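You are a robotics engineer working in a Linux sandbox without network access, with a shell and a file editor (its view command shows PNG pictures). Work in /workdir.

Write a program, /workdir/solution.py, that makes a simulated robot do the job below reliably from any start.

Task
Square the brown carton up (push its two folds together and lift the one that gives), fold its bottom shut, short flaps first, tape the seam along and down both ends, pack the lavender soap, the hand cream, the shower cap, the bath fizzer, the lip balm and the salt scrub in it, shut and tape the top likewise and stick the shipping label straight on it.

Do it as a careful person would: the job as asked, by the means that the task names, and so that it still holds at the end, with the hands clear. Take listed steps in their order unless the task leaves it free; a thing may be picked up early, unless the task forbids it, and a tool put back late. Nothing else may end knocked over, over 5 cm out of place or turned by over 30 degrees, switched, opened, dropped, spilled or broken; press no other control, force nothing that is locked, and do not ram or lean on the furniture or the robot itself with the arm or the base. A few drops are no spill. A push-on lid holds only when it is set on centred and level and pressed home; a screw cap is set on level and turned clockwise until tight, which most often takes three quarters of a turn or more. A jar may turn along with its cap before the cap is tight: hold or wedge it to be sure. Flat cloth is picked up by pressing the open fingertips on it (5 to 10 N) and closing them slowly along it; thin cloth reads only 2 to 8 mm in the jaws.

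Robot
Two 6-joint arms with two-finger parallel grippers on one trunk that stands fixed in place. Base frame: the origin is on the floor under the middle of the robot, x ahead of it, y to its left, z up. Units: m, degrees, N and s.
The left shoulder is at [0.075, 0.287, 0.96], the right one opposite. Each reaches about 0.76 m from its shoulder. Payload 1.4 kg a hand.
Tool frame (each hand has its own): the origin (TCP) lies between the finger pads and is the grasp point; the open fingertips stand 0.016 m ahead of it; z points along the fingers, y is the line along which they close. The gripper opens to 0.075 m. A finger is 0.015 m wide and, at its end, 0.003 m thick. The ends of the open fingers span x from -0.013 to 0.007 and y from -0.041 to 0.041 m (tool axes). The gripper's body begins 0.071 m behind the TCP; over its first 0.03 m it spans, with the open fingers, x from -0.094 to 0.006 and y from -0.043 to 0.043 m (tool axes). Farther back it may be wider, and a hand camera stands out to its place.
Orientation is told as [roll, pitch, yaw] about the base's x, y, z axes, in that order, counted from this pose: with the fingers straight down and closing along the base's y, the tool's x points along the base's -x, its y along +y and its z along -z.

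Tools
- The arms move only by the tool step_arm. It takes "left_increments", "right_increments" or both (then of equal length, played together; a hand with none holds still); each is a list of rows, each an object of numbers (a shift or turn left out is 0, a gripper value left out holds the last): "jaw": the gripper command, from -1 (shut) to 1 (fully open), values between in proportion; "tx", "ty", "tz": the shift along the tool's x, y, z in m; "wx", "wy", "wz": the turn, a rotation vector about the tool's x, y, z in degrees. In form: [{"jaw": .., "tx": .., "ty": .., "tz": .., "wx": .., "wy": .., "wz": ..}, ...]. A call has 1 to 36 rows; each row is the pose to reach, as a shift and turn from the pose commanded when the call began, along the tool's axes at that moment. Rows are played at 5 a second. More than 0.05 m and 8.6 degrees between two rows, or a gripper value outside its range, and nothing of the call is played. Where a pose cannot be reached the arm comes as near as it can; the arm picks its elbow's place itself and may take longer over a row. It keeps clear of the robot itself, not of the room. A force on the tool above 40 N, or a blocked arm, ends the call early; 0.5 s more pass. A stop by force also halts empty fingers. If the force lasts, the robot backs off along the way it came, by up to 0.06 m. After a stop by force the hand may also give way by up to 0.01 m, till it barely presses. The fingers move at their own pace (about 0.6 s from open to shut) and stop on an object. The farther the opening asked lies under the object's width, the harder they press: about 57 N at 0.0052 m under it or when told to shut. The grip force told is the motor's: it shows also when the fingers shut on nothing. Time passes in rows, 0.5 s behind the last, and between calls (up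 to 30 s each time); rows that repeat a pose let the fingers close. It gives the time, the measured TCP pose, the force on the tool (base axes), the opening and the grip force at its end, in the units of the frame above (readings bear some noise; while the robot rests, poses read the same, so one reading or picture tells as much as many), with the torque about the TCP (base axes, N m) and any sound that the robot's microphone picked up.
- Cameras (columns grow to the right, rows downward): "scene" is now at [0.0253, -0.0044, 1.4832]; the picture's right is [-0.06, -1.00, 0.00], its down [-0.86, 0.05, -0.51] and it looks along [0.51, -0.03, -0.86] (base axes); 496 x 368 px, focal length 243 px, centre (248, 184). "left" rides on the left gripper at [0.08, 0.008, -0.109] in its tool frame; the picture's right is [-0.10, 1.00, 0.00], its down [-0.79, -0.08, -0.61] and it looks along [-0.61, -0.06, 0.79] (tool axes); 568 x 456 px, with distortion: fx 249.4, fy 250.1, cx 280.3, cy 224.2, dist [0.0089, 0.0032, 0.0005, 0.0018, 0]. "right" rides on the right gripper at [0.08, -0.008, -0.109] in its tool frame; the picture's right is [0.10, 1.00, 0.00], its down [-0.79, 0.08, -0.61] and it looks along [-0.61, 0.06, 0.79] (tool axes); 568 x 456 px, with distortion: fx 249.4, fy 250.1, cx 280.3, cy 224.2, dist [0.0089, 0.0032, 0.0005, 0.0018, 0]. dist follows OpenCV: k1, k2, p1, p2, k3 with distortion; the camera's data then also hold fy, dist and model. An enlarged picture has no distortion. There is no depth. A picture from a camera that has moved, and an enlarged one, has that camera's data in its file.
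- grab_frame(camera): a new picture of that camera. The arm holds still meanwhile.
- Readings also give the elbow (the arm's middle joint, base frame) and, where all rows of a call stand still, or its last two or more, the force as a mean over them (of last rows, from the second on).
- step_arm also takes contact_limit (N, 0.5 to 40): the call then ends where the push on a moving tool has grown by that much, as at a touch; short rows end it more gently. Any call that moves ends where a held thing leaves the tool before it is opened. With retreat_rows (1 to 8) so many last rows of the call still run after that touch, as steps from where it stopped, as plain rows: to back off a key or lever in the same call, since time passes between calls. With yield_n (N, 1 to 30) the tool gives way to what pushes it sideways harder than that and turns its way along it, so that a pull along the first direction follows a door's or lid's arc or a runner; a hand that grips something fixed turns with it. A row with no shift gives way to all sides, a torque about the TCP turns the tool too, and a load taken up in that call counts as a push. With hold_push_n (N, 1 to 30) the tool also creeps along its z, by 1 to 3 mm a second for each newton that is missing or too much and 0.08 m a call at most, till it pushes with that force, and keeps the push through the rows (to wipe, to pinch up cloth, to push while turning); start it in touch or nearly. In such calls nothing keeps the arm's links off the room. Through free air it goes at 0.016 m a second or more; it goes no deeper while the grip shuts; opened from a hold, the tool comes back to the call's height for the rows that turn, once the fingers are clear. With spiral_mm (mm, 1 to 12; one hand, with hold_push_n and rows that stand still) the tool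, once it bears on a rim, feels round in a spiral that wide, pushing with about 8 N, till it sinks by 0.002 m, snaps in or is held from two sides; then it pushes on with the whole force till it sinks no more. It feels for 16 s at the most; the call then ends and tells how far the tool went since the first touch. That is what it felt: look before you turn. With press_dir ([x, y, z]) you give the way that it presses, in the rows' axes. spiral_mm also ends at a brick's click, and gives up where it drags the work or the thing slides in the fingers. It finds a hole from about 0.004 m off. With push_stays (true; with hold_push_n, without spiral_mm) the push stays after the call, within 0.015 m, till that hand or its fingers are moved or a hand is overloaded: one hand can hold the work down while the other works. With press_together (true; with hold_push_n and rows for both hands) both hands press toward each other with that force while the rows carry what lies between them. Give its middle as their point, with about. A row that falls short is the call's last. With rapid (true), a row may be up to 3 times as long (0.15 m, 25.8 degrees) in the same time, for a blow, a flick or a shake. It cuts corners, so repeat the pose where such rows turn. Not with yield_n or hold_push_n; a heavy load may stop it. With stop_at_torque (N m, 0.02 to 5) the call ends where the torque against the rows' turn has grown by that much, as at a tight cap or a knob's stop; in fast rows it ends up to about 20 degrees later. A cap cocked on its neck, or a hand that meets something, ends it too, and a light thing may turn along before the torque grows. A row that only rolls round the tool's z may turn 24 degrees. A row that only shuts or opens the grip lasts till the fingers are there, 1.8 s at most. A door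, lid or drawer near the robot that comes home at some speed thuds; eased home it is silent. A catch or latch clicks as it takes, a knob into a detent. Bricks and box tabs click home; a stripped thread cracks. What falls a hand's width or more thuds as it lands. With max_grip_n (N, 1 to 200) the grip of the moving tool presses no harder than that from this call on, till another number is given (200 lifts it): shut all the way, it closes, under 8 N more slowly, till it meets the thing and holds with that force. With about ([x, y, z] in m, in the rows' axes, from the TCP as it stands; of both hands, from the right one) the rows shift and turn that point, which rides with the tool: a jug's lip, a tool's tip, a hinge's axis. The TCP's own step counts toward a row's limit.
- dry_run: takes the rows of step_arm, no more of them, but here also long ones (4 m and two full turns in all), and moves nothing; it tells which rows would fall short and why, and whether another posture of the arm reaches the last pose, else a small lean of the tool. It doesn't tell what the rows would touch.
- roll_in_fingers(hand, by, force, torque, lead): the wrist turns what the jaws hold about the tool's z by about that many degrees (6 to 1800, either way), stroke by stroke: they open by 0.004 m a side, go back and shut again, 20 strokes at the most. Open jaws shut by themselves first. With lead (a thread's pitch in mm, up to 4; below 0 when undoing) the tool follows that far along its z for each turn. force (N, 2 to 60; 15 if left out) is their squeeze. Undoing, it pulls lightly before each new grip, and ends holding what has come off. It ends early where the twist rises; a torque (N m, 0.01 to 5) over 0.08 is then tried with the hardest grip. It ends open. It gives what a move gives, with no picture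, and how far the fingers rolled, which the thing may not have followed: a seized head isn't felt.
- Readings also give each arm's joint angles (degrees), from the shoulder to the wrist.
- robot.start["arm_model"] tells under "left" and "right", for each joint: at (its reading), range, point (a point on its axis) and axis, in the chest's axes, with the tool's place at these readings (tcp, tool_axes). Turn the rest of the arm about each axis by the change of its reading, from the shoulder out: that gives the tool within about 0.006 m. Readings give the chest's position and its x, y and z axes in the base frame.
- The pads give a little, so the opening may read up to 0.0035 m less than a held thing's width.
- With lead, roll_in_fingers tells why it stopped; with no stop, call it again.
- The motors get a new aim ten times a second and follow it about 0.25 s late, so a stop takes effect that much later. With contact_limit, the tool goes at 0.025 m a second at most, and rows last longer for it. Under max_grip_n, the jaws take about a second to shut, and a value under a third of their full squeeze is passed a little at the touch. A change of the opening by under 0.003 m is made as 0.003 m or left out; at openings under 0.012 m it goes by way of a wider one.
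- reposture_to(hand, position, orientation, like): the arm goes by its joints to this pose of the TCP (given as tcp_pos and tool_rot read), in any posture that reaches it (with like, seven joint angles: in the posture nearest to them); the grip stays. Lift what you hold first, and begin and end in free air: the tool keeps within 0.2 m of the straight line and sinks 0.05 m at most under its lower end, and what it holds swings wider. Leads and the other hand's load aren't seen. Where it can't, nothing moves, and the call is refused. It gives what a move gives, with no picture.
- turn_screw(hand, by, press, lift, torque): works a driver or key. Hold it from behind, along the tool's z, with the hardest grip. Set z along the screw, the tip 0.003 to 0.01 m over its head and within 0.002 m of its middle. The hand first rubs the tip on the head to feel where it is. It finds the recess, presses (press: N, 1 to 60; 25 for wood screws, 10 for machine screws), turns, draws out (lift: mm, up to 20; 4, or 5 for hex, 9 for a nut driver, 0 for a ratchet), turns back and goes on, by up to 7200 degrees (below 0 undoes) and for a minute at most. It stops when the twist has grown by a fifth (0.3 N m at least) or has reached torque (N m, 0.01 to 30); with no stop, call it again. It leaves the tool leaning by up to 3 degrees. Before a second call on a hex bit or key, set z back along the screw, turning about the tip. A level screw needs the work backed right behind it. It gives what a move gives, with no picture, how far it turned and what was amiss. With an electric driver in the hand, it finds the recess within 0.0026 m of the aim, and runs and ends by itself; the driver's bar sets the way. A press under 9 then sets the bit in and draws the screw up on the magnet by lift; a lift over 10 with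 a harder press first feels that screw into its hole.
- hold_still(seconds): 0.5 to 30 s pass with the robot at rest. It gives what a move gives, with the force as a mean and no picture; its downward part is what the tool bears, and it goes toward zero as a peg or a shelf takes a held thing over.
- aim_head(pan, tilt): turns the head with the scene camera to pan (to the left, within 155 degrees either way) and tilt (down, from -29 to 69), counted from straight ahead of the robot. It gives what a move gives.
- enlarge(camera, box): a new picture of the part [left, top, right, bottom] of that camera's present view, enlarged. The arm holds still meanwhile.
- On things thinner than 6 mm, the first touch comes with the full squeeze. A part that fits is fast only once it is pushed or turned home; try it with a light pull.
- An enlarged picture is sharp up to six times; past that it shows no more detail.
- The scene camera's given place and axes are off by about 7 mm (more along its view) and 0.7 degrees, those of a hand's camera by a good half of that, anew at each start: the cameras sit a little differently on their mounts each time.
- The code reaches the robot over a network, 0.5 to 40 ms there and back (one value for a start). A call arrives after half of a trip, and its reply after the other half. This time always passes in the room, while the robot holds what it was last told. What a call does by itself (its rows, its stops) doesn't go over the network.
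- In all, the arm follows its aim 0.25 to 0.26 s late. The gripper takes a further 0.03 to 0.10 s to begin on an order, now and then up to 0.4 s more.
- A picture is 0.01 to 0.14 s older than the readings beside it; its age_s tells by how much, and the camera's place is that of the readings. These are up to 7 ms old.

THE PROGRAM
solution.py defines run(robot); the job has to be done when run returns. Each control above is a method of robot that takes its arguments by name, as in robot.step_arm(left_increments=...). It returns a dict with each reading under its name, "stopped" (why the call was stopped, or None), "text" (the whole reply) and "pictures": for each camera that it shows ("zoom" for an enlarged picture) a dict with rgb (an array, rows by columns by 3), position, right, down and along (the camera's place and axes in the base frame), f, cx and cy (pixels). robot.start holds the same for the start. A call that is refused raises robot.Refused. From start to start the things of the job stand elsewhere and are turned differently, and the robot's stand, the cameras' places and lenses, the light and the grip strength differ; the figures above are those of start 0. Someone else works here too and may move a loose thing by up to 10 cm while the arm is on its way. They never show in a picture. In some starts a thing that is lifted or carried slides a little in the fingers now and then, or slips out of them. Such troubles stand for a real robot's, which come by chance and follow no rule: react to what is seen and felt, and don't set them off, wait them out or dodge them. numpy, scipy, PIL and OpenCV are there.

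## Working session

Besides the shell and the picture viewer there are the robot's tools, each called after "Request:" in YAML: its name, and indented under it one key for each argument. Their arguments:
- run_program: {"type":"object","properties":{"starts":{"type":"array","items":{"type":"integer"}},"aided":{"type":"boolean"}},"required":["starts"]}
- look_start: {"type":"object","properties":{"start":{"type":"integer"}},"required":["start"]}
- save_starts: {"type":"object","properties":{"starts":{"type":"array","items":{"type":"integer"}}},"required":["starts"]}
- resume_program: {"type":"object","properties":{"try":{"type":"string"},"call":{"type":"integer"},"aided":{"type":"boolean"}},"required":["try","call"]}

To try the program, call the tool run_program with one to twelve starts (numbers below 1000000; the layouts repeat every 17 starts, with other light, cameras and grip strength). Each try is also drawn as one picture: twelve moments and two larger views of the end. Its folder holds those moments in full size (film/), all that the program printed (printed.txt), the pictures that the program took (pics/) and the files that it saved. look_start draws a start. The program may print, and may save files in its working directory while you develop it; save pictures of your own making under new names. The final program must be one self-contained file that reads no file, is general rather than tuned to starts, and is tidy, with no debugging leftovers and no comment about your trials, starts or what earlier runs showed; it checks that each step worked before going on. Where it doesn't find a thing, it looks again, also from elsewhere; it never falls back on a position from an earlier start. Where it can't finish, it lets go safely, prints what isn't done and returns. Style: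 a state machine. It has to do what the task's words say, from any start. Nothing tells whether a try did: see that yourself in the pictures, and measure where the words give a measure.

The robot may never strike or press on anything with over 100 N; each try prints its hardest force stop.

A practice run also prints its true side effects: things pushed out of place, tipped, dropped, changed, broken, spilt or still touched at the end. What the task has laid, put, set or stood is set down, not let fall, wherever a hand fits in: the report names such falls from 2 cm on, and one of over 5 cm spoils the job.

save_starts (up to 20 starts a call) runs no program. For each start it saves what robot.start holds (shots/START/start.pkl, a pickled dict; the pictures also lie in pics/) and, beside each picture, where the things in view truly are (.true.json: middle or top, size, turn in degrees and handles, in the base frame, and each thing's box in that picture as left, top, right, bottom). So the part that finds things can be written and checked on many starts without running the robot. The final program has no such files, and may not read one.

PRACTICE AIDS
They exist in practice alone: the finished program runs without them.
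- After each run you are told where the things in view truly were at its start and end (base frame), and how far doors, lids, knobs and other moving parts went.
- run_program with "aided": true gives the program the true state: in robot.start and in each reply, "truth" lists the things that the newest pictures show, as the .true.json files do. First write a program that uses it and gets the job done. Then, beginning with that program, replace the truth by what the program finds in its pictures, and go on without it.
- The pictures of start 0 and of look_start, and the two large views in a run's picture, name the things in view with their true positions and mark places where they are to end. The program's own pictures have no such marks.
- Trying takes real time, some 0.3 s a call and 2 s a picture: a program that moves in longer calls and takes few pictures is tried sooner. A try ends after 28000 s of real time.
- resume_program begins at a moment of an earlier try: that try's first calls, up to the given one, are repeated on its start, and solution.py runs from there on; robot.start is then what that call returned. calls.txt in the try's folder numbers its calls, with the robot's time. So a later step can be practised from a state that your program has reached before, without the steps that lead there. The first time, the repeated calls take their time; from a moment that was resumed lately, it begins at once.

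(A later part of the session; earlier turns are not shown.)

View /workdir/runs/090_start32/film.png

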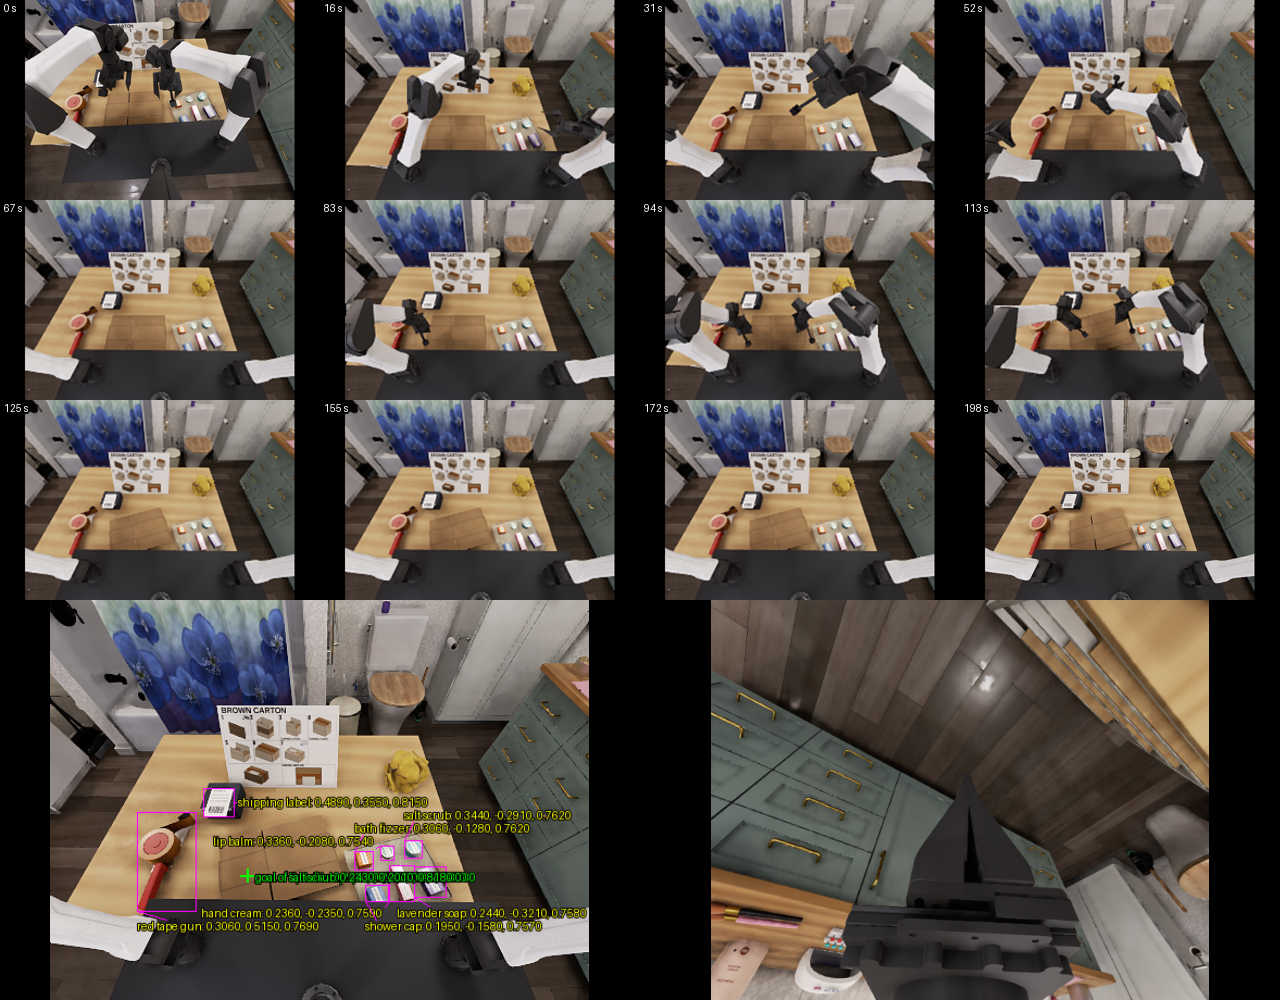

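```bash
cd /workdir/runs; for r in 079* 080* 081* 084* 089* 090*; do echo -n "$r: "; grep -h -E 'calib head' $r/log.txt | sed -e 's/.*head//' | cut -c1-150; grep -h -E '\] (table|pressed)' $r/log.txt | head -4 | cut -c1-110 | sed 's/^/      /'; done
```

```text
079_start12:  [-4 -3  6] [-1.33  0.37 -0.04] left [-3 -4  4] [ 0.47 -0.1  -0.11 -0.68  1.96 -1.06] [-2  3  3] [0 0 0] right [-4 -3  5] [ 0.22 -0.22  0.14 -1.52  0.
      [75] pressed l [ 0 28 12] e[ 0 -2  4] 1d F[  1  -4 -12] w0 | r [  -1 -150   16] e[-1  0  4] 1d F[  1   7 -10] 
      [88] pressed l [-1 78 11] e[-1 -2  3] 1d F[ -2  -4 -11] w0 | r [  -1 -149   17] e[-1  1  5] 1d F[ -2   7 -14] 
      [102] pressed l [ 0 80 11] e[0 0 3] 0d F[ -3  -3 -13] w0 | r [  -1 -149   17] e[-1  1  5] 1d F[ -3   2 -10] w0
      [117] table l [  0 127   4] e[ 0 -1  5] 1d F[ 1 -3 -8] w0
079_start3:  [  2 -11   1] [-0.49 -0.26  0.58] left [-2 -1  8] [ 0.32  0.29  0.18 -1.08  1.56  1.96] [ 3 -2  2] [0 0 0] right [11 -1  4] [-0.24  0.17  0.16  2.05 
      [75] pressed l [-2 79 11] e[-2 -1  3] 1d F[ -1  -3 -11] w0 | r [  -2 -147   16] e[-2  3  4] 1d F[  3   4 -10] 
      [88] pressed l [ 0 79 11] e[ 0 -1  3] 0d F[  2  -5 -14] w0 | r [  -1 -147   16] e[-1  3  4] 1d F[  1   4 -10] 
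      [101] table l [ -1 128   5] e[-1 -1  2] 0d F[ 2 -2 -7] w0
      [105] table r [   0 -282    2] e[-1 -1  4] 0d F[ 4  0 -8] w0
079_start4:  [-5 -8  4] [ 0.33 -0.05  0.16] left [-13   4   5] [-0.62  0.08 -0.55 -2.85 -2.39 -1.48] [-1  0  4] [0 1 1] right [23  6 -4] [ 0.16 -0.07 -0.46  5.93 
      [75] pressed l [-1 78 11] e[-1 -2  3] 1d F[  1  -4 -12] w0 | r [  -1 -149   15] e[-1  1  3] 0d F[  2   3 -10] 
      [88] pressed l [-2 80 11] e[-2  0  3] 1d F[  3  -5 -13] w0 | r [  -2 -148   15] e[-2  2  3] 1d F[ -1   1 -13] 
      [102] table l [ -1 126   4] e[-2 -1  5] 1d F[ -1 -10 -15] w0
      [106] table r [  -3 -281    1] e[-2  1  2] 0d F[-2  1 -8] w0
079_start7:  [-1 -7  5] [-1.71 -0.36 -0.23] left [-10   4   8] [-0.43  0.13  0.19 -3.08 -1.45  1.44] [ 2 -1  4] [0 0 0] right [-2  4  9] [ 0.36  0.16  0.44 -1.4  
      [75] pressed l [-1 80  9] e[-1  0  1] 0d F[  2  -2 -13] w0 | r [  -2 -147   16] e[-2  3  4] 1d F[  2   3 -11] 
      [90] pressed l [-1 79 10] e[-1 -1  2] 1d F[ -1  -4 -13] w0 | r [  -1 -149   16] e[-1  1  4] 1d F[  2   5 -12] 
      [105] table l [  1 126   3] e[ 1 -1  4] 0d F[ 3 -2 -9] w0
      [109] table r [   0 -282    2] e[1 0 4] 1d F[-1  1 -8] w0
080_start12: 081_start21:  [-1  2 -1] [-1.07 -0.13  0.03] left [-12   3   5] [-0.75  0.02 -0.31 -2.98 -2.43 -1.48] [ 1 -3  9] [0 1 0] right [23  6 -3] [ 0.26 -0.07 -0.56  6.05 
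      [75] pressed l [-1 79 11] e[-1 -1  3] 1d F[  1  -4 -12] w0 | r [  -2 -148   16] e[-2  2  4] 1d F[ -1   2 -10] 
      [88] pressed l [ 0 79 11] e[ 0 -1  3] 0d F[  1  -5 -12] w0 | r [  -1 -148   15] e[-1  2  3] 1d F[  1   2 -12] 
      [102] table l [ -1 130   4] e[-1 -2  5] 1d F[  0  -8 -12] w0
      [106] table r [   0 -279    1] e[ 0 -1  2] 0d F[ 4 -2 -6] w0
081_start30:  [ -6 -11 -16] [-0.55 -0.25  1.15] left [ 6 -2  3] [-0.37  0.12 -0.26  1.33 -0.68  0.11] [ 3 -2 -3] [ 0 -1  0] right [-6 -1  6] [ 0.11 -0.11  0.09 -1.
      [75] pressed l [-1 79 11] e[-1 -1  3] 1d F[-2 -3 -9] w0 | r [  -2 -147   16] e[-2  3  4] 2d F[ -2   2 -11] w0
      [90] table l [  0 127   2] e[ 0 -1  7] 0d F[ 0 -2 -8] w0
      [95] table r [  -1 -281    2] e[-1  1  7] 1d F[  0   0 -11] w0
081_start31:  [ -1 -15  16] [-1.06  0.09  0.29] left [12 -2  6] [-0.06  0.35  0.43  1.85 -0.66 -2.15] [-1 -3  9] [0 0 0] right [3 1 7] [-0.7   0.37  0.15 -0.15 -1.
      [75] pressed l [ 0 80  9] e[0 0 1] 0d F[-2 -1 -9] w0 | r [  -5 -149   17] e[-5  1  5] 2d F[ -1   4 -12] w0
      [90] table l [  0 125   3] e[ 0 -1  4] 1d F[ 3 -3 -8] w0
      [94] table r [   1 -283    3] e[0 0 5] 0d F[ 1  1 -8] w0
081_start33:  [  2 -11 -14] [-0.92 -0.76 -0.04] left [23  1  1] [ 0.23  0.03 -0.09  5.22  0.33  3.55] [-2  1 -3] [0 1 1] right [4 3 6] [ 0.24  0.1   0.5  -0.01  0.
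      [75] pressed l [-2 80 10] e[-2  0  2] 1d F[  2  -4 -11] w0 | r [   0 -147   13] e[0 3 1] 1d F[  3   1 -10] w0
      [88] pressed l [-2 80 10] e[-2  0  2] 1d F[ -1  -5 -12] w0 | r [  -1 -148   14] e[-1  2  2] 1d F[ 3  2 -9] w0
      [104] table l [  1 127   3] e[ 1 -1  7] 1d F[ 1 -2 -7] w0
      [108] table r [   0 -282    0] e[0 0 2] 0d F[ 2  1 -7] w0
084_start18:  [  3 -10   4] [-1.05  0.2   0.23] left [5 0 5] [ 0.01  0.43 -0.32  1.2   0.2   0.43] [-4  3  2] [0 0 0] right [-1  2  8] [ 0.2   0.21  0.48 -1.38  0.
      [75] pressed l [-1 28 12] e[-1 -2  4] 1d F[ 3 -2 -9] w0 | r [  -1 -149   15] e[-1  1  3] 1d F[ -1   0 -10] w0
      [89] table l [ -1 126   2] e[-1 -2  3] 1d F[ 3 -2 -7] w0
      [93] table r [  -1 -281    2] e[-2  0  3] 1d F[  2   1 -11] w0
084_start25:  [-2 -5 13] [ 0.04 -0.09 -0.23] left [-6  2  4] [-0.3   0.02 -0.21 -1.58 -1.13 -1.93] [1 4 2] [ 0  1 -1] right [13  4  3] [ 0.72 -0.24  0.22  2.83  2.
      [75] pressed l [-2 79 11] e[-2 -1  3] 1d F[  1  -4 -11] w0 | r [   0 -148   16] e[0 2 4] 1d F[ -2   2 -12] w0
      [89] table l [  0 126   2] e[-1 -2  3] 1d F[ 1 -3 -7] w0
      [93] table r [   1 -283    3] e[ 1 -1  5] 0d F[ 0 -1 -9] w0
084_start31:  [  0 -14  16] [-1.01  0.06  0.26] left [12 -1  7] [ 0.01  0.5   0.32  1.78 -0.7  -2.17] [-1 -3  9] [0 0 0] right [2 1 6] [-0.71  0.3   0.06 -0.05 -1.
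      [75] pressed l [ 0 80  9] e[0 0 1] 0d F[ -2  -1 -12] w0 | r [  -4 -148   17] e[-4  2  5] 2d F[ -1   4 -12] w0
      [89] pressed l [ 0 79 10] e[ 0 -1  2] 0d F[ -2  -4 -16] w0 | r [  -2 -146   17] e[-2  4  5] 2d F[ -1   2 -11] 
      [105] table l [  1 126   2] e[0 0 6] 0d F[  1  -3 -10] w0
      [109] table r [  -3 -284    3] e[-2 -1  5] 0d F[ 0  0 -8] w0
084_start33:  [  3 -12 -12] [-0.94 -0.8   0.02] left [23  1  2] [0.25 0.04 0.18 4.93 0.33 3.46] [-2  1 -3] [0 0 1] right [5 4 5] [ 0.18 -0.02  0.57  0.03  1.01 -2.
      [75] pressed l [-1 80 10] e[-1  0  2] 0d F[  0  -4 -13] w0 | r [   0 -148   14] e[0 2 2] 1d F[  0   3 -10] w0
      [88] pressed l [-1 79 10] e[-1 -1  2] 1d F[  0  -3 -13] w0 | r [  -2 -149   14] e[-2  1  2] 1d F[ 0  4 -9] w0
      [104] table l [  1 127   3] e[ 1 -2  7] 1d F[  1  -4 -10] w0
      [108] table r [   2 -280    0] e[1 0 2] 0d F[ 0  0 -6] w0
089_start17:  [  4 -13   4] [-0.69  0.23  0.14] left [-3  1  7] [ 0.05  0.19  0.22 -1.43 -0.02 -0.  ] [-5  2  3] [0 0 0] right [ 7 -7  5] [-0.45  0.36  0.09  1.1  
      [75] pressed l [-2 79 10] e[-2 -1  2] 1d F[ -1  -2 -12] w0 | r [  -2 -147   14] e[-2  3  2] 1d F[  4   3 -13] 
      [88] pressed l [-1 79 11] e[-1 -1  3] 0d F[  1  -3 -14] w0 | r [  -4 -146   16] e[-4  4  4] 2d F[  0   3 -11] 
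      [103] table l [  1 127   2] e[ 0 -1  7] 1d F[ 1 -2 -8] w0
      [107] table r [   0 -281    1] e[0 0 3] 0d F[-3 -2 -7] w0
089_start19:  [  8 -21  -2] [-1.16  0.15 -0.5 ] left [8 0 5] [-0.05  0.71 -0.35  1.59 -0.83 -2.22] [ 3  0 -7] [ 0  0 -1] right [-4 -2  8] [ 0.39  0.18  0.2  -1.67 
      [75] pressed l [ 0 30 11] e[0 0 3] 0d F[ 3 -1 -9] w0 | r [  -3 -149   17] e[-3  1  5] 1d F[ -1   4 -12] w0
      [90] table l [  0 125   2] e[ 0 -2  7] 1d F[ 1 -1 -8] w0
      [94] table r [   0 -283    3] e[ 0 -1  5] 0d F[  3   2 -10] w0
      [133] table l [  0 124   2] e[ 0 -1  3] 0d F[ 2 -1 -7] w0
089_start22:  [ 0 -8  6] [-0.17  0.81  0.15] left [-5  0  6] [-0.04  0.35 -0.36 -1.15  0.08  0.46] [-2  0  0] [0 0 0] right [-5 -1  6] [-0.16  0.22 -0.41 -1.03 -0.
      [75] pressed l [ 0 78  9] e[ 0 -2  1] 1d F[  1  -2 -12] w0 | r [  -2 -147   16] e[-2  3  4] 1d F[ -1   0 -10] 
      [88] pressed l [-3 79 10] e[-3 -1  2] 1d F[  2  -2 -12] w0 | r [  -1 -149   16] e[-1  1  4] 1d F[ -1   2 -10] 
      [103] table l [  0 126   2] e[ 0 -1  7] 1d F[  0  -4 -10] w0
      [107] table r [  -2 -281    2] e[-1  1  4] 0d F[ 2  2 -6] w0
089_start23:  [  8 -13  -8] [-1.74 -0.25  0.41] left [15  2  2] [-0.61  0.46 -0.43  3.73 -1.47  3.44] [-2 -1 -2] [0 1 0] right [ 7 -5  4] [-1.    0.04  0.2   0.95 
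      [75] pressed l [-1 27 12] e[-1 -3  4] 1d F[ -2  -1 -12] w0 | r [  -4 -149   16] e[-4  1  4] 1d F[  1   5 -10] 
      [90] table l [  0 123   1] e[ 0 -1  6] 1d F[ 2 -4 -7] w0
      [94] table r [   2 -285    1] e[ 0 -1  3] 0d F[ 3  1 -7] w0
090_start26:  [  6 -15  11] [-0.95 -0.14 -0.13] left [-5  4  9] [ 0.23  0.24  0.39 -2.16  0.89  5.42] [ 1 -1 -2] [0 0 0] right [10 -1  5] [ 0.18  0.2   0.27  1.55 
      [75] pressed l [ 0 79 12] e[ 0 -1  4] 1d F[  0  -7 -15] w0 | r [  -2 -147   16] e[-2  3  4] 1d F[  2   3 -10] 
      [89] table l [ -1 127   5] e[-2 -2  6] 2d F[ -2  -9 -13] w0
      [93] table r [   0 -282    2] e[ 0 -1  3] 0d F[ 4  0 -7] w0
090_start27:  [  8 -17 -10] [-1.31 -0.16 -0.19] left [ 8 -2  7] [ 0.72  0.69 -0.03  1.48  2.31  1.42] [-1 -1 -2] [0 1 0] right [3 2 8] [-0.3   0.4   0.4  -0.46 -0.
      [75] pressed l [ 0 79 10] e[ 0 -1  2] 1d F[  3   0 -10] w0 | r [  -2 -150   16] e[-2  0  4] 0d F[ -1   6 -14] 
      [88] pressed l [ 0 79 12] e[ 0 -1  4] 1d F[  2  -4 -12] w0 | r [  -1 -149   16] e[-1  1  4] 1d F[  0   3 -11] 
      [103] table l [ -1 127   3] e[-1 -1  4] 1d F[  1  -7 -13] w0
      [107] table r [  -2 -281    2] e[-1  0  4] 0d F[ 2  1 -9] w0
090_start28:  [-3 -8 -7] [-0.84 -0.14 -0.48] left [10 -2  2] [-0.15  0.4  -0.6   2.63 -0.19 -1.86] [1 1 0] [0 1 0] right [9 1 5] [-0.22 -0.31  0.76  1.   -0.27 -0.
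      [75] pressed l [ 0 78 10] e[ 0 -2  2] 1d F[  1  -2 -12] w0 | r [  -1 -147   16] e[-1  3  4] 1d F[  0   3 -11] 
      [90] table l [ -1 122   2] e[-1 -2  7] 1d F[  1  -8 -13] w0
      [95] table r [   1 -285    2] e[1 0 7] 0d F[ 2  1 -9] w0
      [135] table l [  1 126   2] e[ 1 -2  6] 1d F[  2  -5 -12] w0
090_start32:  [  0 -10  -8] [-0.94 -0.66 -0.34] left [ 7 -4  8] [ 0.4   0.47  0.15  0.87  1.67 -0.91] [ 2  1 -8] [0 0 1] right [-1  1  8] [-0.04  0.44  0.33 -1.13 
      [76] pressed l [-1 79 14] e[-1 -1  6] 0d F[  4  -5 -28] w0 | r [  -2 -200   18] e[-2  0  6] 1d F[ -2   5 -16] 
```

```bash
cd /workdir/runs; for r in 090_start26 090_start27 090_start28; do echo "#### $r"; grep -E '^==|TROUBLE|heard|reach' $r/log.txt | cut -c1-110 | sed -e 's/ cpu.*//' -e 's/   call //' -e 's/| heard: /h /' | tr '\n' ';' | cut -c1-2600; echo; done; ls -la --time-style=full-iso 090*/log.txt | cut -c30-
```

```text
#### 090_start26
== calibrate call 2 t 1;== survey call 45 t 62;== lay_out call 68 t 62;== lay_out call 81 t 101;== square call 81 t 101;== overbend call 118 t 136;== stand call 140 t 163;== ready_gun call 160 t 188;== near_flap call 173 t 210;== far_flap call 211 t 265;== right_flap call 240 t 303;== left_flap call 269 t 349;== tape call 291 t 378;323 h rip;327 h rip;329 h rip;335 h rip;345 h rip;346 h rip;347 h rip;348 h rip;349 h rip;350 h rip;351 h rip;352 h rip;353 h rip;354 h rip;357 h rip;360 h rip;365 h snap;== tip_over call 381 t 504;== set_upright call 421 t 570;== pack call 440 t 594;== pack call 466 t 626;== pack call 493 t 658;== pack call 518 t 689;== pack call 542 t 719;== pack call 571 t 754;== near_flap call 603 t 792;== far_flap call 638 t 834;== right_flap call 667 t 869;== left_flap call 696 t 913;== tape call 718 t 940;756 h rip;760 h rip;761 h rip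;767 h rip;770 h rip;777 h rip;779 h rip;780 h rip;781 h rip;782 h rip;783 h rip;784 h rip;785 h rip;789 h rip;792 h rip;798 h snap;== peel call 814 t 1071;== label call 830 t 1090;== rub call 847 t 1105;== tidy call 880 t 1146;

#### 090_start27
== calibrate call 2 t 1;== survey call 45 t 62;== lay_out call 68 t 62;== lay_out call 81 t 102;== lay_out call 94 t 115;== square call 94 t 115;== overbend call 132 t 153;== stand call 154 t 179;TROUBLE stand the flap is not between the fingers;== stand call 177 t 200;== ready_gun call 195 t 231;== near_flap call 210 t 251;== far_flap call 247 t 298;== right_flap call 276 t 335;== left_flap call 304 t 380;== tape call 328 t 412;366 h rip;370 h rip;372 h rip;378 h rip;381 h rip;388 h rip;390 h rip;391 h rip;392 h rip;393 h rip;394 h rip;395 h rip;396 h rip;399 h rip;402 h rip;410 h snap;== tip_over call 426 t 545;== set_upright call 477 t 634;== pack call 496 t 657;== pack call 525 t 693;== pack call 554 t 727;== pack call 581 t 760;== pack call 607 t 791;== pack call 631 t 820;== near_flap call 661 t 856;== far_flap call 698 t 898;== right_flap call 730 t 936;== left_flap call 762 t 981;== tape call 787 t 1011;821 h rip;824 h rip;826 h rip;832 h rip;835 h rip;842 h rip;844 h rip;845 h rip;846 h rip;847 h rip;848 h rip;849 h rip;850 h rip;855 h rip;859 h rip;865 h snap;== peel call 882 t 1140;== label call 897 t 1158;== rub call 911 t 1171;== tidy call 944 t 1212;

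#### 090_start28
== calibrate call 2 t 1;== survey call 45 t 61;== lay_out call 68 t 61;== lay_out call 81 t 99;== square call 81 t 99;TROUBLE square the carton has not opened;== square call 126 t 136;== overbend call 164 t 179;== stand call 186 t 205;== ready_gun call 205 t 230;== near_flap call 218 t 247;== far_flap call 256 t 297;== right_flap call 285 t 333;== left_flap call 314 t 378;== tape call 338 t 409;373 h rip;376 h rip;378 h rip;381 h rip;384 h rip;391 h rip;393 h rip;394 h rip;395 h rip;396 h rip;397 h rip;398 h rip;400 h rip;402 h rip;406 h rip;412 h snap;== tip_over call 428 t 536;== set_upright call 468 t 601;== pack call 488 t 626;== pack call 514 t 658;== pack call 544 t 693;== pack call 575 t 728;== pack call 600 t 757;== pack call 628 t 791;636 h thud / stopped in row 12 (right hand): the held thing left the tool; the commanded pose i;TROUBLE pack something has slipped from the right hand;== make_room call 659 t 854;== pack call 676 t 878;== near_flap call 704 t 915;== far_flap call 740 t 956;== right_flap call 771 t 992;== left_flap call 799 t 1035;== tape call 823 t 1063;861 h rip;865 h rip;867 h rip;870 h rip;873 h rip;880 h rip;882 h rip;883 h rip;884 h rip;885 h rip;886 h rip;887 h rip;888 h rip;890 h rip;894 h rip;899 h snap;== peel call 917 t 1187;== label call 932 t 1204;== rub call 948 t 1217;== tidy call 981 t 1258;

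1 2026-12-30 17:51:32.949520898 +0000 090_start26/log.txt
2 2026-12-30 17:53:18.285524748 +0000 090_start27/log.txt
4 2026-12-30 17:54:04.617526441 +0000 090_start28/log.txt
1 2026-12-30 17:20:28.997452772 +0000 090_start32/log.txt
```

```bash
cd /workdir/src; cat e_eyes.py
```

```text
# ------------------------------------------------------------------- sight

class View:
    """A picture freed of distortion, the camera's pose, and the balls that stand for the arms in it."""

    def __init__(self, picture, T, arms):
        self.T, self.eye, self.arms = T, T[:3, 3], arms
        self.f, self.c = V(picture['f'], picture.get('fy', picture['f'])), V(picture['cx'], picture['cy']) - 0.5
        self.rgb, self.nearest, self.tints = np.ascontiguousarray(picture['rgb'], np.uint8), None, {}
        if 'dist' in picture:
            K = np.array([[self.f[0], 0, self.c[0]], [0, self.f[1], self.c[1]], [0, 0, 1]])
            maps = cv2.initUndistortRectifyMap(K, V(*picture['dist']), None, K, self.rgb.shape[1::-1], cv2.CV_32FC1)
            self.rgb = cv2.remap(self.rgb, *maps, cv2.INTER_CUBIC, borderMode=cv2.BORDER_REPLICATE)

    def pixel(self, P):
        d = (P - self.eye) @ self.T[:3, :3]
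        return d[..., :2] / np.maximum(d[..., 2:], 0.01) * self.f + self.c

    def ray(self, uv):
        return np.c_[(uv - self.c) / self.f, np.ones(len(uv))] @ self.T[:3, :3].T

    def shows(self, P, margin=0.007):
        """Which points lie in the picture and not behind an arm."""
        (O, r), d, uv = self.arms, P - self.eye, self.pixel(P)
        far, apart = np.linalg.norm(d, axis=1, keepdims=True), np.linalg.norm(O - self.eye, axis=1)
        t = d / far @ (O - self.eye).T
        behind = (apart ** 2 - t * t < (r + margin) ** 2) & (t > 0) & (t < far + r) & (apart > r + 0.03)
        return ~behind.any(1) & np.all((uv > 3) & (uv < V(*self.rgb.shape[1::-1]) - 4), 1)

    def edges(self):
        """For twelve directions, at twice the picture's size: the distance to the nearest edge that runs so, in eighths of a pixel."""
        if self.nearest is None:
            fine = cv2.resize(np.log(self.rgb.astype(np.float32) + 25), None, fx=2, fy=2, interpolation=cv2.INTER_CUBIC)
            fine = cv2.GaussianBlur(fine, (0, 0), 1.5)
            dx, dy = (cv2.Sobel(fine, -1, *d) / 4 for d in ((1, 0), (0, 1)))
            a, b = (cv2.GaussianBlur(m.mean(2), (0, 0), 1) for m in (dx * dx - dy * dy, 2 * dx * dy))
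            steep, across = np.hypot(a, b) ** 0.5, np.arctan2(b, a) / 2
            least = max(0.011, 2.2 * np.median(steep))
            edge = cv2.Canny(*((steep * f(across) * 2e4).astype(np.int16) for f in (np.cos, np.sin)), least * 2e4, least * 3.5e4, L2gradient=True) > 0
            maps = [cv2.distanceTransform(1 - (edge & (np.abs(wrap(np.degrees(across) + 90 - 15 * k, 180)) < 16)).astype(np.uint8), cv2.DIST_L2, 5) for k in range(12)]
            self.nearest = np.minimum(np.array(maps) * 4, 255).astype(np.uint8)
        return self.nearest

    def match(self, P, along, blur):
        """How well points on edges that run along given directions agree with the picture; blur is in metres."""
        nearest, uv = self.edges(), self.pixel(P)
        d = self.pixel(P + 0.002 * along) - uv
        k = np.rint(np.arctan2(d[..., 1], d[..., 0]) * 12 / np.pi).astype(int)
        u, v = (np.clip((uv[..., i] * 2 + 1).astype(int), 0, nearest.shape[2 - i] - 1) for i in (0, 1))
        width = max(1.2, blur * self.f[0] / np.linalg.norm(P.reshape(-1, 3)[::17].mean(0) - self.eye))
        bell = np.exp(-0.5 * (np.arange(256) / 8 / min(width, 14)) ** 2)
        return bell[nearest[k % 12, v, u]] - 0.4 * bell[nearest[(k + 6) % 12, v, u]]

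    def tinted(self, P, paint, blur):
        """How much the picture has of a paint (hue, least saturation) round the points."""
        key = paint, max(1, round(blur * self.f[0] / np.linalg.norm(P.reshape(-1, 3)[0] - self.eye)))
        if key not in self.tints:
            hue, saturation, light = cv2.cvtColor(self.rgb.astype(np.float32), cv2.COLOR_RGB2HSV).transpose(2, 0, 1)
            tint = np.clip((saturation - paint[1]) / 0.1, 0, 1) * np.exp(-(wrap(hue - paint[0]) / 24) ** 4) * (light > 35)
            self.tints[key] = cv2.GaussianBlur(tint, (0, 0), key[1])
        u, v = np.moveaxis(np.clip(self.pixel(P) + 0.5, 0, V(*self.rgb.shape[1::-1]) - 1).astype(int), -1, 0)
        return self.tints[key][v, u]

    def colour(self, P):
        u, v = np.clip(self.pixel(P) + 0.5, 0, V(*self.rgb.shape[1::-1]) - 1).astype(int).T
        return cv2.blur(self.rgb, (5, 5))[v, u] + 1.0

    def features(self):
        keys, signs = cv2.SIFT_create(1500, contrastThreshold=0.02).detectAndCompute(cv2.cvtColor(self.rgb, cv2.COLOR_RGB2GRAY), None)
        uv = np.array([k.pt for k in keys]) - 0.25
        ok = self.shows(self.eye + 3 * self.ray(uv), 0.012)
        return (uv[ok] - self.c) / self.f, np.sqrt(signs[ok] / signs[ok].sum(1, keepdims=True))


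def given_pose(picture):
    R = np.column_stack([picture['right'], picture['down'], picture['along']])
    return pose(picture['position'], Rotation.from_matrix(R).as_matrix())


def nudge(v):
    return pose(v[:3], Rotation.from_rotvec(v[3:]).as_matrix())


def differ(A, B):
    """Shifts and turns from the poses B to the poses A."""
    return np.c_[A[:, :3, 3] - B[:, :3, 3], rotvec(A[:, :3, :3] @ B[:, :3, :3].transpose(0, 2, 1))].ravel()


def find_tracks(found, P, slack):
    """Spots that show in three pictures or more: for each sighting its picture, its spot and its direction.

    The camera poses P may be off by the slack (radians)."""
    rays = [np.c_[xy, np.ones(len(xy))] @ T[:3, :3].T for (xy, _), T in zip(found, P)]
    rays = [(u / np.linalg.norm(u, axis=1, keepdims=True)).astype(np.float32) for u in rays]
    first, pairs = np.cumsum([0] + [len(u) for u in rays]), []
    for i, j in zip(*np.triu_indices(len(P), 1)):
        base = (P[j, :3, 3] - P[i, :3, 3]).astype(np.float32)
        if base.any():
            across = np.cross(base, rays[i])
            off = np.abs(across / np.linalg.norm(across, axis=1, keepdims=True) @ rays[j].T)
            possible = (off < slack) & (rays[j] @ base < (rays[i] @ base)[:, None] + slack * np.linalg.norm(base))
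        else:
            possible = rays[i] @ rays[j].T > np.cos(0.004)
        alike = found[i][1] @ found[j][1].T * possible
        a, b = np.arange(len(alike)), alike.argmax(1)
        best, mutual = alike[a, b], alike.argmax(0)[b] == a
        alike[a, b] = 0
        ok = np.flatnonzero(mutual & (1 - best < 0.55 * (1 - np.maximum(alike.max(1), 0.84))))
        if slack > 0.05:
            agree = cv2.findEssentialMat(found[i][0][ok], found[j][0][b[ok]], np.eye(3), cv2.RANSAC, 0.99, 0.004, 300)[1] if len(ok) >= 12 else None
            ok = ok[agree[:, 0] > 0] if agree is not None and agree.sum() >= 12 else ok[:0]
        if len(ok) >= 4:
            pairs.append(np.c_[first[i] + ok, first[j] + b[ok]])
    if len(pairs) < len(P):
        raise Trouble('the pictures have too little in common')
    pairs = np.concatenate(pairs)
    spot = connected_components(sparse.coo_matrix((np.ones(len(pairs)), pairs.T), (first[-1],) * 2), directed=False)[1]
    picture = np.repeat(np.arange(len(P)), np.diff(first))
    count, distinct = np.bincount(spot), np.bincount(np.unique(np.c_[spot, picture], axis=0)[:, 0])
    ok = ((count >= 3) & (count <= distinct * 1.2))[spot]
    return picture[ok], np.unique(spot[ok], return_inverse=True)[1], np.concatenate([xy for xy, _ in found])[ok]


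def triangulate(P, spot, xy):
    ray = np.einsum('nij,nj->ni', P[:, :3, :3], np.c_[xy, np.ones(len(xy))])
    ray /= np.linalg.norm(ray, axis=1, keepdims=True)
    across = 1.0001 * np.eye(3) - ray[:, :, None] * ray[:, None]
    A, b = np.zeros((spot.max() + 1, 3, 3)), np.zeros((spot.max() + 1, 3, 1))
    np.add.at(A, spot, across)
    np.add.at(b, spot, across @ P[:, :3, 3:] + 1e-4 * ray[..., None])
    return np.linalg.solve(A, b)[..., 0]


def adjust(model, x, spread, tolerances, camera, spot, xy):
    """Bundle adjustment: the errors x, of the given spread, for which the camera poses model(x) explain the sightings."""
    P, play = model(x), V(*[0.0008] * 3, *[0.0025] * 3)
    J = np.array([differ(model(x + 1e-4 * e), P) / 1e-4 for e in np.eye(len(x))]).T

    def spread_out(D, index):
        return sparse.bsr_matrix((D, index, np.arange(len(D) + 1))).tocsr()

    for k, tolerance in enumerate(tolerances):
        if k in (0, 3, 6, 9):
            points = triangulate(P[camera], spot, xy)
        R, d = P[camera, :3, :3], points[spot] - P[camera, :3, 3]
        q = np.einsum('nji,nj->ni', R, d)
        depth = np.maximum(q[:, 2:], 0.03)
        miss = np.linalg.norm(q[:, :2] / depth - xy, axis=1) * 250
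        w = 400 / tolerance * (q[:, 2] > 0.03) / np.hypot(1, miss / tolerance)
        D = np.concatenate([np.tile(np.eye(2), (len(q), 1, 1)), -(q[:, :2] / depth)[..., None]], 2) * (w / depth[:, 0])[:, None, None]
        D, r = D @ R.transpose(0, 2, 1), ((q[:, :2] / depth - xy) * w[:, None]).ravel()
        A, B = spread_out(np.concatenate([-D, np.cross(D, d[:, None])], 2), camera), spread_out(D, spot)
        A.resize(len(r), 6 * len(P))
        H = np.eye(3) * (30 / (np.linalg.norm(points - V(0.4, 0, 0.9), axis=1) + 0.3) ** 2)[:, None, None]
        np.add.at(H, spot, D.transpose(0, 2, 1) @ D)
        loose = differ(P, model(x)).reshape(-1, 6)
        tie = np.diag((play ** -2 / (1 + ((loose / play) ** 2).sum(1, keepdims=True) / 25)).ravel())
        H, W, e = spread_out(np.linalg.inv(H), np.arange(len(H))), A.T @ B, tie @ loose.ravel()
        normal = np.block([[(A.T @ A - W @ H @ W.T).toarray() + tie, -tie @ J], [-J.T @ tie, J.T @ tie @ J + np.diag(spread ** -2)]])
        step = -np.linalg.solve(normal, np.r_[A.T @ r - W @ (H @ (B.T @ r)) + e, x / spread ** 2 - J.T @ e])
        moves, x = step[:-len(x)], x + step[-len(x):]
        points -= (H @ (B.T @ r + W.T @ moves)).reshape(-1, 3)
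        P = np.array([pose(T[:3, 3] + v[:3], nudge(v)[:3, :3] @ T[:3, :3]) for T, v in zip(P, moves.reshape(-1, 6))])
    log('   adjust', len(xy), 'median', np.median(miss).round(2), np.bincount(camera[miss < 1]), 'rest', (differ(P, model(x)).reshape(-1, 6).std(0) * 1000).round(1), mm(np.abs(loose[:, 3:]).max(1)))  # dev
    if np.mean(miss < 1) < 0.5:
        raise Trouble('the pictures do not agree with one another')
    return x


# Postures, far apart, from which a hand's camera sees the table, and the order in which each arm takes them.
TOUR = V((50, -4, 80, 74, 117, 102), (28, 46, 53, 64, 99, 102), (24, -7, 165, -48, 94, 96), (53, -35, 111, 41, 132, -48),
         (10, 7, 155, -52, 82, -89), (-52, 15, 82, 41, 27, -86), (-8, 20, 94, 69, 30, -70), (54, 40, 79, 59, 160, -97),
         (44, 8, 61, 73, 76, 19), (-8, 3, 143, 12, 22, 97), (-91, -1, 128, 76, 22, 89), (-44, 15, 133, 71, 26, 21))
ORDER = {'left': range(12), 'right': (9, 11, 10, 1, 2, 0, 8, 5, 4, 3, 7, 6)}
ON_TABLE = [block(pose(), (0.1, -1, 0.6), (1.2, 1, 0.83)), block(pose(), (0.64, -1, 0.6), (1.2, 1, 1.05))]


class Eyes:
    """The three cameras. The head keeps still, so that what is found out about its pose stays true."""

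    def __init__(self, g):
        self.g, self.mount = g, {}
        g.call('aim_head', pan=0, tilt=55)
        picture = g.call('grab_frame', camera='scene')['pictures']['scene']
        self.whole = View(picture, given_pose(picture), self.arms())

    def arms(self, bare=None):
        return tuple(np.concatenate(parts) for parts in zip(*[self.g.body(h, h != bare) for h in HANDS]))

    def head(self, point, radius):
        """An enlarged picture of what lies within the radius of a point."""
        whole, size = self.whole, V(*self.whole.rgb.shape[1::-1])
        half = size / 2 * np.clip(2 * radius * whole.f[0] / ((point - whole.eye) @ whole.T[:3, 2]) / size[1], 0.2, 1)
        middle = np.clip(whole.pixel(point), half, size - half)
        picture = self.g.call('enlarge', camera='scene', box=[int(v) for v in (*(middle - half), *(middle + half))])['pictures']['zoom']
        return View(picture, whole.T, self.arms())

    def hand(self, h):
        picture = self.g.call('grab_frame', camera=h)['pictures'][h]
        mount = self.mount.setdefault(h, inv(self.g.read(h)) @ given_pose(picture))
        return View(picture, self.g.tcp(h) @ mount, self.arms(h))

    def calibrate(self):
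        """Finds how far the joints' readings and the cameras' given poses are off, from pictures of the room."""
        g, shots = self.g, []
        for h in HANDS:
            g.travel(h, PARK[h], ON_TABLE)
        views = [self.head(V(0.5, 0, TABLE), 1)] + [self.head(V(x, y, TABLE), 0.24) for x, y in ((0.42, 0.4), (0.45, -0.3), (0.72, 0))]
        for k in range(len(TOUR)):
            g.swing({h: [ik(h, g.aim[h])[0], TOUR[ORDER[h][k]]] for h in HANDS}, rest=1)
            views += [self.hand(h) for h in HANDS]
            shots += [(h, g.joints(h)) for h in HANDS]
        g.swing({h: [ik(h, g.aim[h])[0], ik(h, PARK[h])[0]] for h in HANDS})
        pickle.dump(([v.__dict__ for v in views], shots, self.mount), open('cal.pkl', 'wb'))  # dev
        self.solve(views, shots)

    def solve(self, views, shots):
        """The readings of a tool's place hold where it points down in the middle of its reach; that anchors the result."""
        usual = {h: ik(h, pose([0.4, 0.25 * s, 0.85], DOWN))[0] for h, s in SIDE.items()}

        def arm(h, errors):
            zero = np.degrees(errors[:6])
            shift = (fk(h, usual[h]) - fk(h, usual[h] + zero + FLEX * weight(h, usual[h])))[:3, 3] + 0.002 * Z + errors[12:]
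            return shift, zero, self.mount[h] @ nudge(errors[6:12])

        def model(x):
            arms = {h: arm(h, errors) for h, errors in zip(HANDS, x[6:].reshape(2, -1))}
            return np.array([self.whole.T @ nudge(x[:6])] + [shifted(fk(h, q + arms[h][1]), arms[h][0]) @ arms[h][2] for h, q in shots])

        spread = V(*[0.012] * 3, *[0.015] * 3, *([0.015, 0.01, 0.01, 0.05, 0.04, 0.06] + [0.005] * 3 + [0.008] * 3 + [0.001] * 3) * 2)
        found, x = [view.features() for view in views], 0 * spread
        camera = np.maximum(np.arange(len(views)) - (len(views) - len(shots) - 1), 0)
        for slack, tolerances in ((0.2, np.geomspace(20, 1, 12)), (0.016, np.geomspace(2, 0.6, 12))):
            picture, spot, xy = find_tracks(found, model(x)[camera], slack)
            x = adjust(model, x, spread, tolerances, camera[picture], spot, xy)
        self.whole.T = model(x)[0]
        self.whole.eye = self.whole.T[:3, 3]
        for h, errors in zip(HANDS, x[6:].reshape(2, -1)):
            shift, zero, self.mount[h] = arm(h, errors)
            self.g.correct(h, shift, zero)
        log('   calib head', mm(x[:3]), np.degrees(x[3:6]).round(2), *[f'{h} {mm(SHIFT[h])} {ZERO[h].round(2)} {mm(x[12 + 15 * k:15 + 15 * k])} {mm(x[18 + 15 * k:21 + 15 * k])}' for k, h in enumerate(HANDS)])  # dev
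```

```bash
cd /workdir/runs; ls 090_start26/film 090_start26 | head -50; ls 090_start26/pics | tail -5; cat ../src/dev/pics.py ../dev/pics.py 2>/dev/null; cat ../mont.py
```

```text
090_start26:
cal.pkl
calls.txt
film
film.png
fits.pkl
log.txt
pics
printed.txt
slips.pkl
solution.py
states.pkl

090_start26/film:
00_0s.png
01_39s.png
02_91s.png
03_129s.png
04_180s.png
05_286s.png
06_398s.png
07_613s.png
08_718s.png
09_842s.png
10_1044s.png
11_1173s.png
938_zoom.png
940_left.json
940_left.png
955_left.json
955_left.png
import sys,glob,re
def pics_of(run):
    calls=[l.split() for l in open(f'/workdir/runs/{run}/calls.txt') if l[0].isdigit()]
    ns=[int(c[0]) for c in calls if c[3] in('enlarge','grab_frame')]
    return ns
if __name__=='__main__':
    run=sys.argv[1]
    calls=[l.split() for l in open(f'/workdir/runs/{run}/calls.txt') if l[0].isdigit()]
    z=[int(c[0]) for c in calls if c[3]=='enlarge']
    fs=sorted(glob.glob(f'/workdir/runs/{run}/pics/*zoom.png'),key=lambda f:int(f.split('/')[-1].split('_')[0]))
    m=dict(zip(z[::-1],fs[::-1]))
    print(' '.join(m[int(a)] for a in sys.argv[2:]))
import sys, cv2, numpy as np
def mont(files, out, cols=3, scale=1.0):
    ims=[cv2.imread(f) for f in files]
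    h=max(i.shape[0] for i in ims); w=max(i.shape[1] for i in ims)
    rows=(len(ims)+cols-1)//cols
    M=np.zeros((rows*h,cols*w,3),np.uint8)
    for k,i in enumerate(ims):
        i=i.copy()
        cv2.putText(i,files[k].split('/')[-1][:-4] if 'shots' not in files[k] else files[k].split('/')[1],(4,16),0,0.55,(0,255,255),2)
        M[k//cols*h:k//cols*h+i.shape[0],k%cols*w:k%cols*w+i.shape[1]]=i
    if scale!=1: M=cv2.resize(M,None,fx=scale,fy=scale,interpolation=cv2.INTER_AREA if scale<1 else cv2.INTER_CUBIC)
    cv2.imwrite(out,M)
if __name__=='__main__':
    mont(sys.argv[4:],sys.argv[1],int(sys.argv[2]),float(sys.argv[3]))
```

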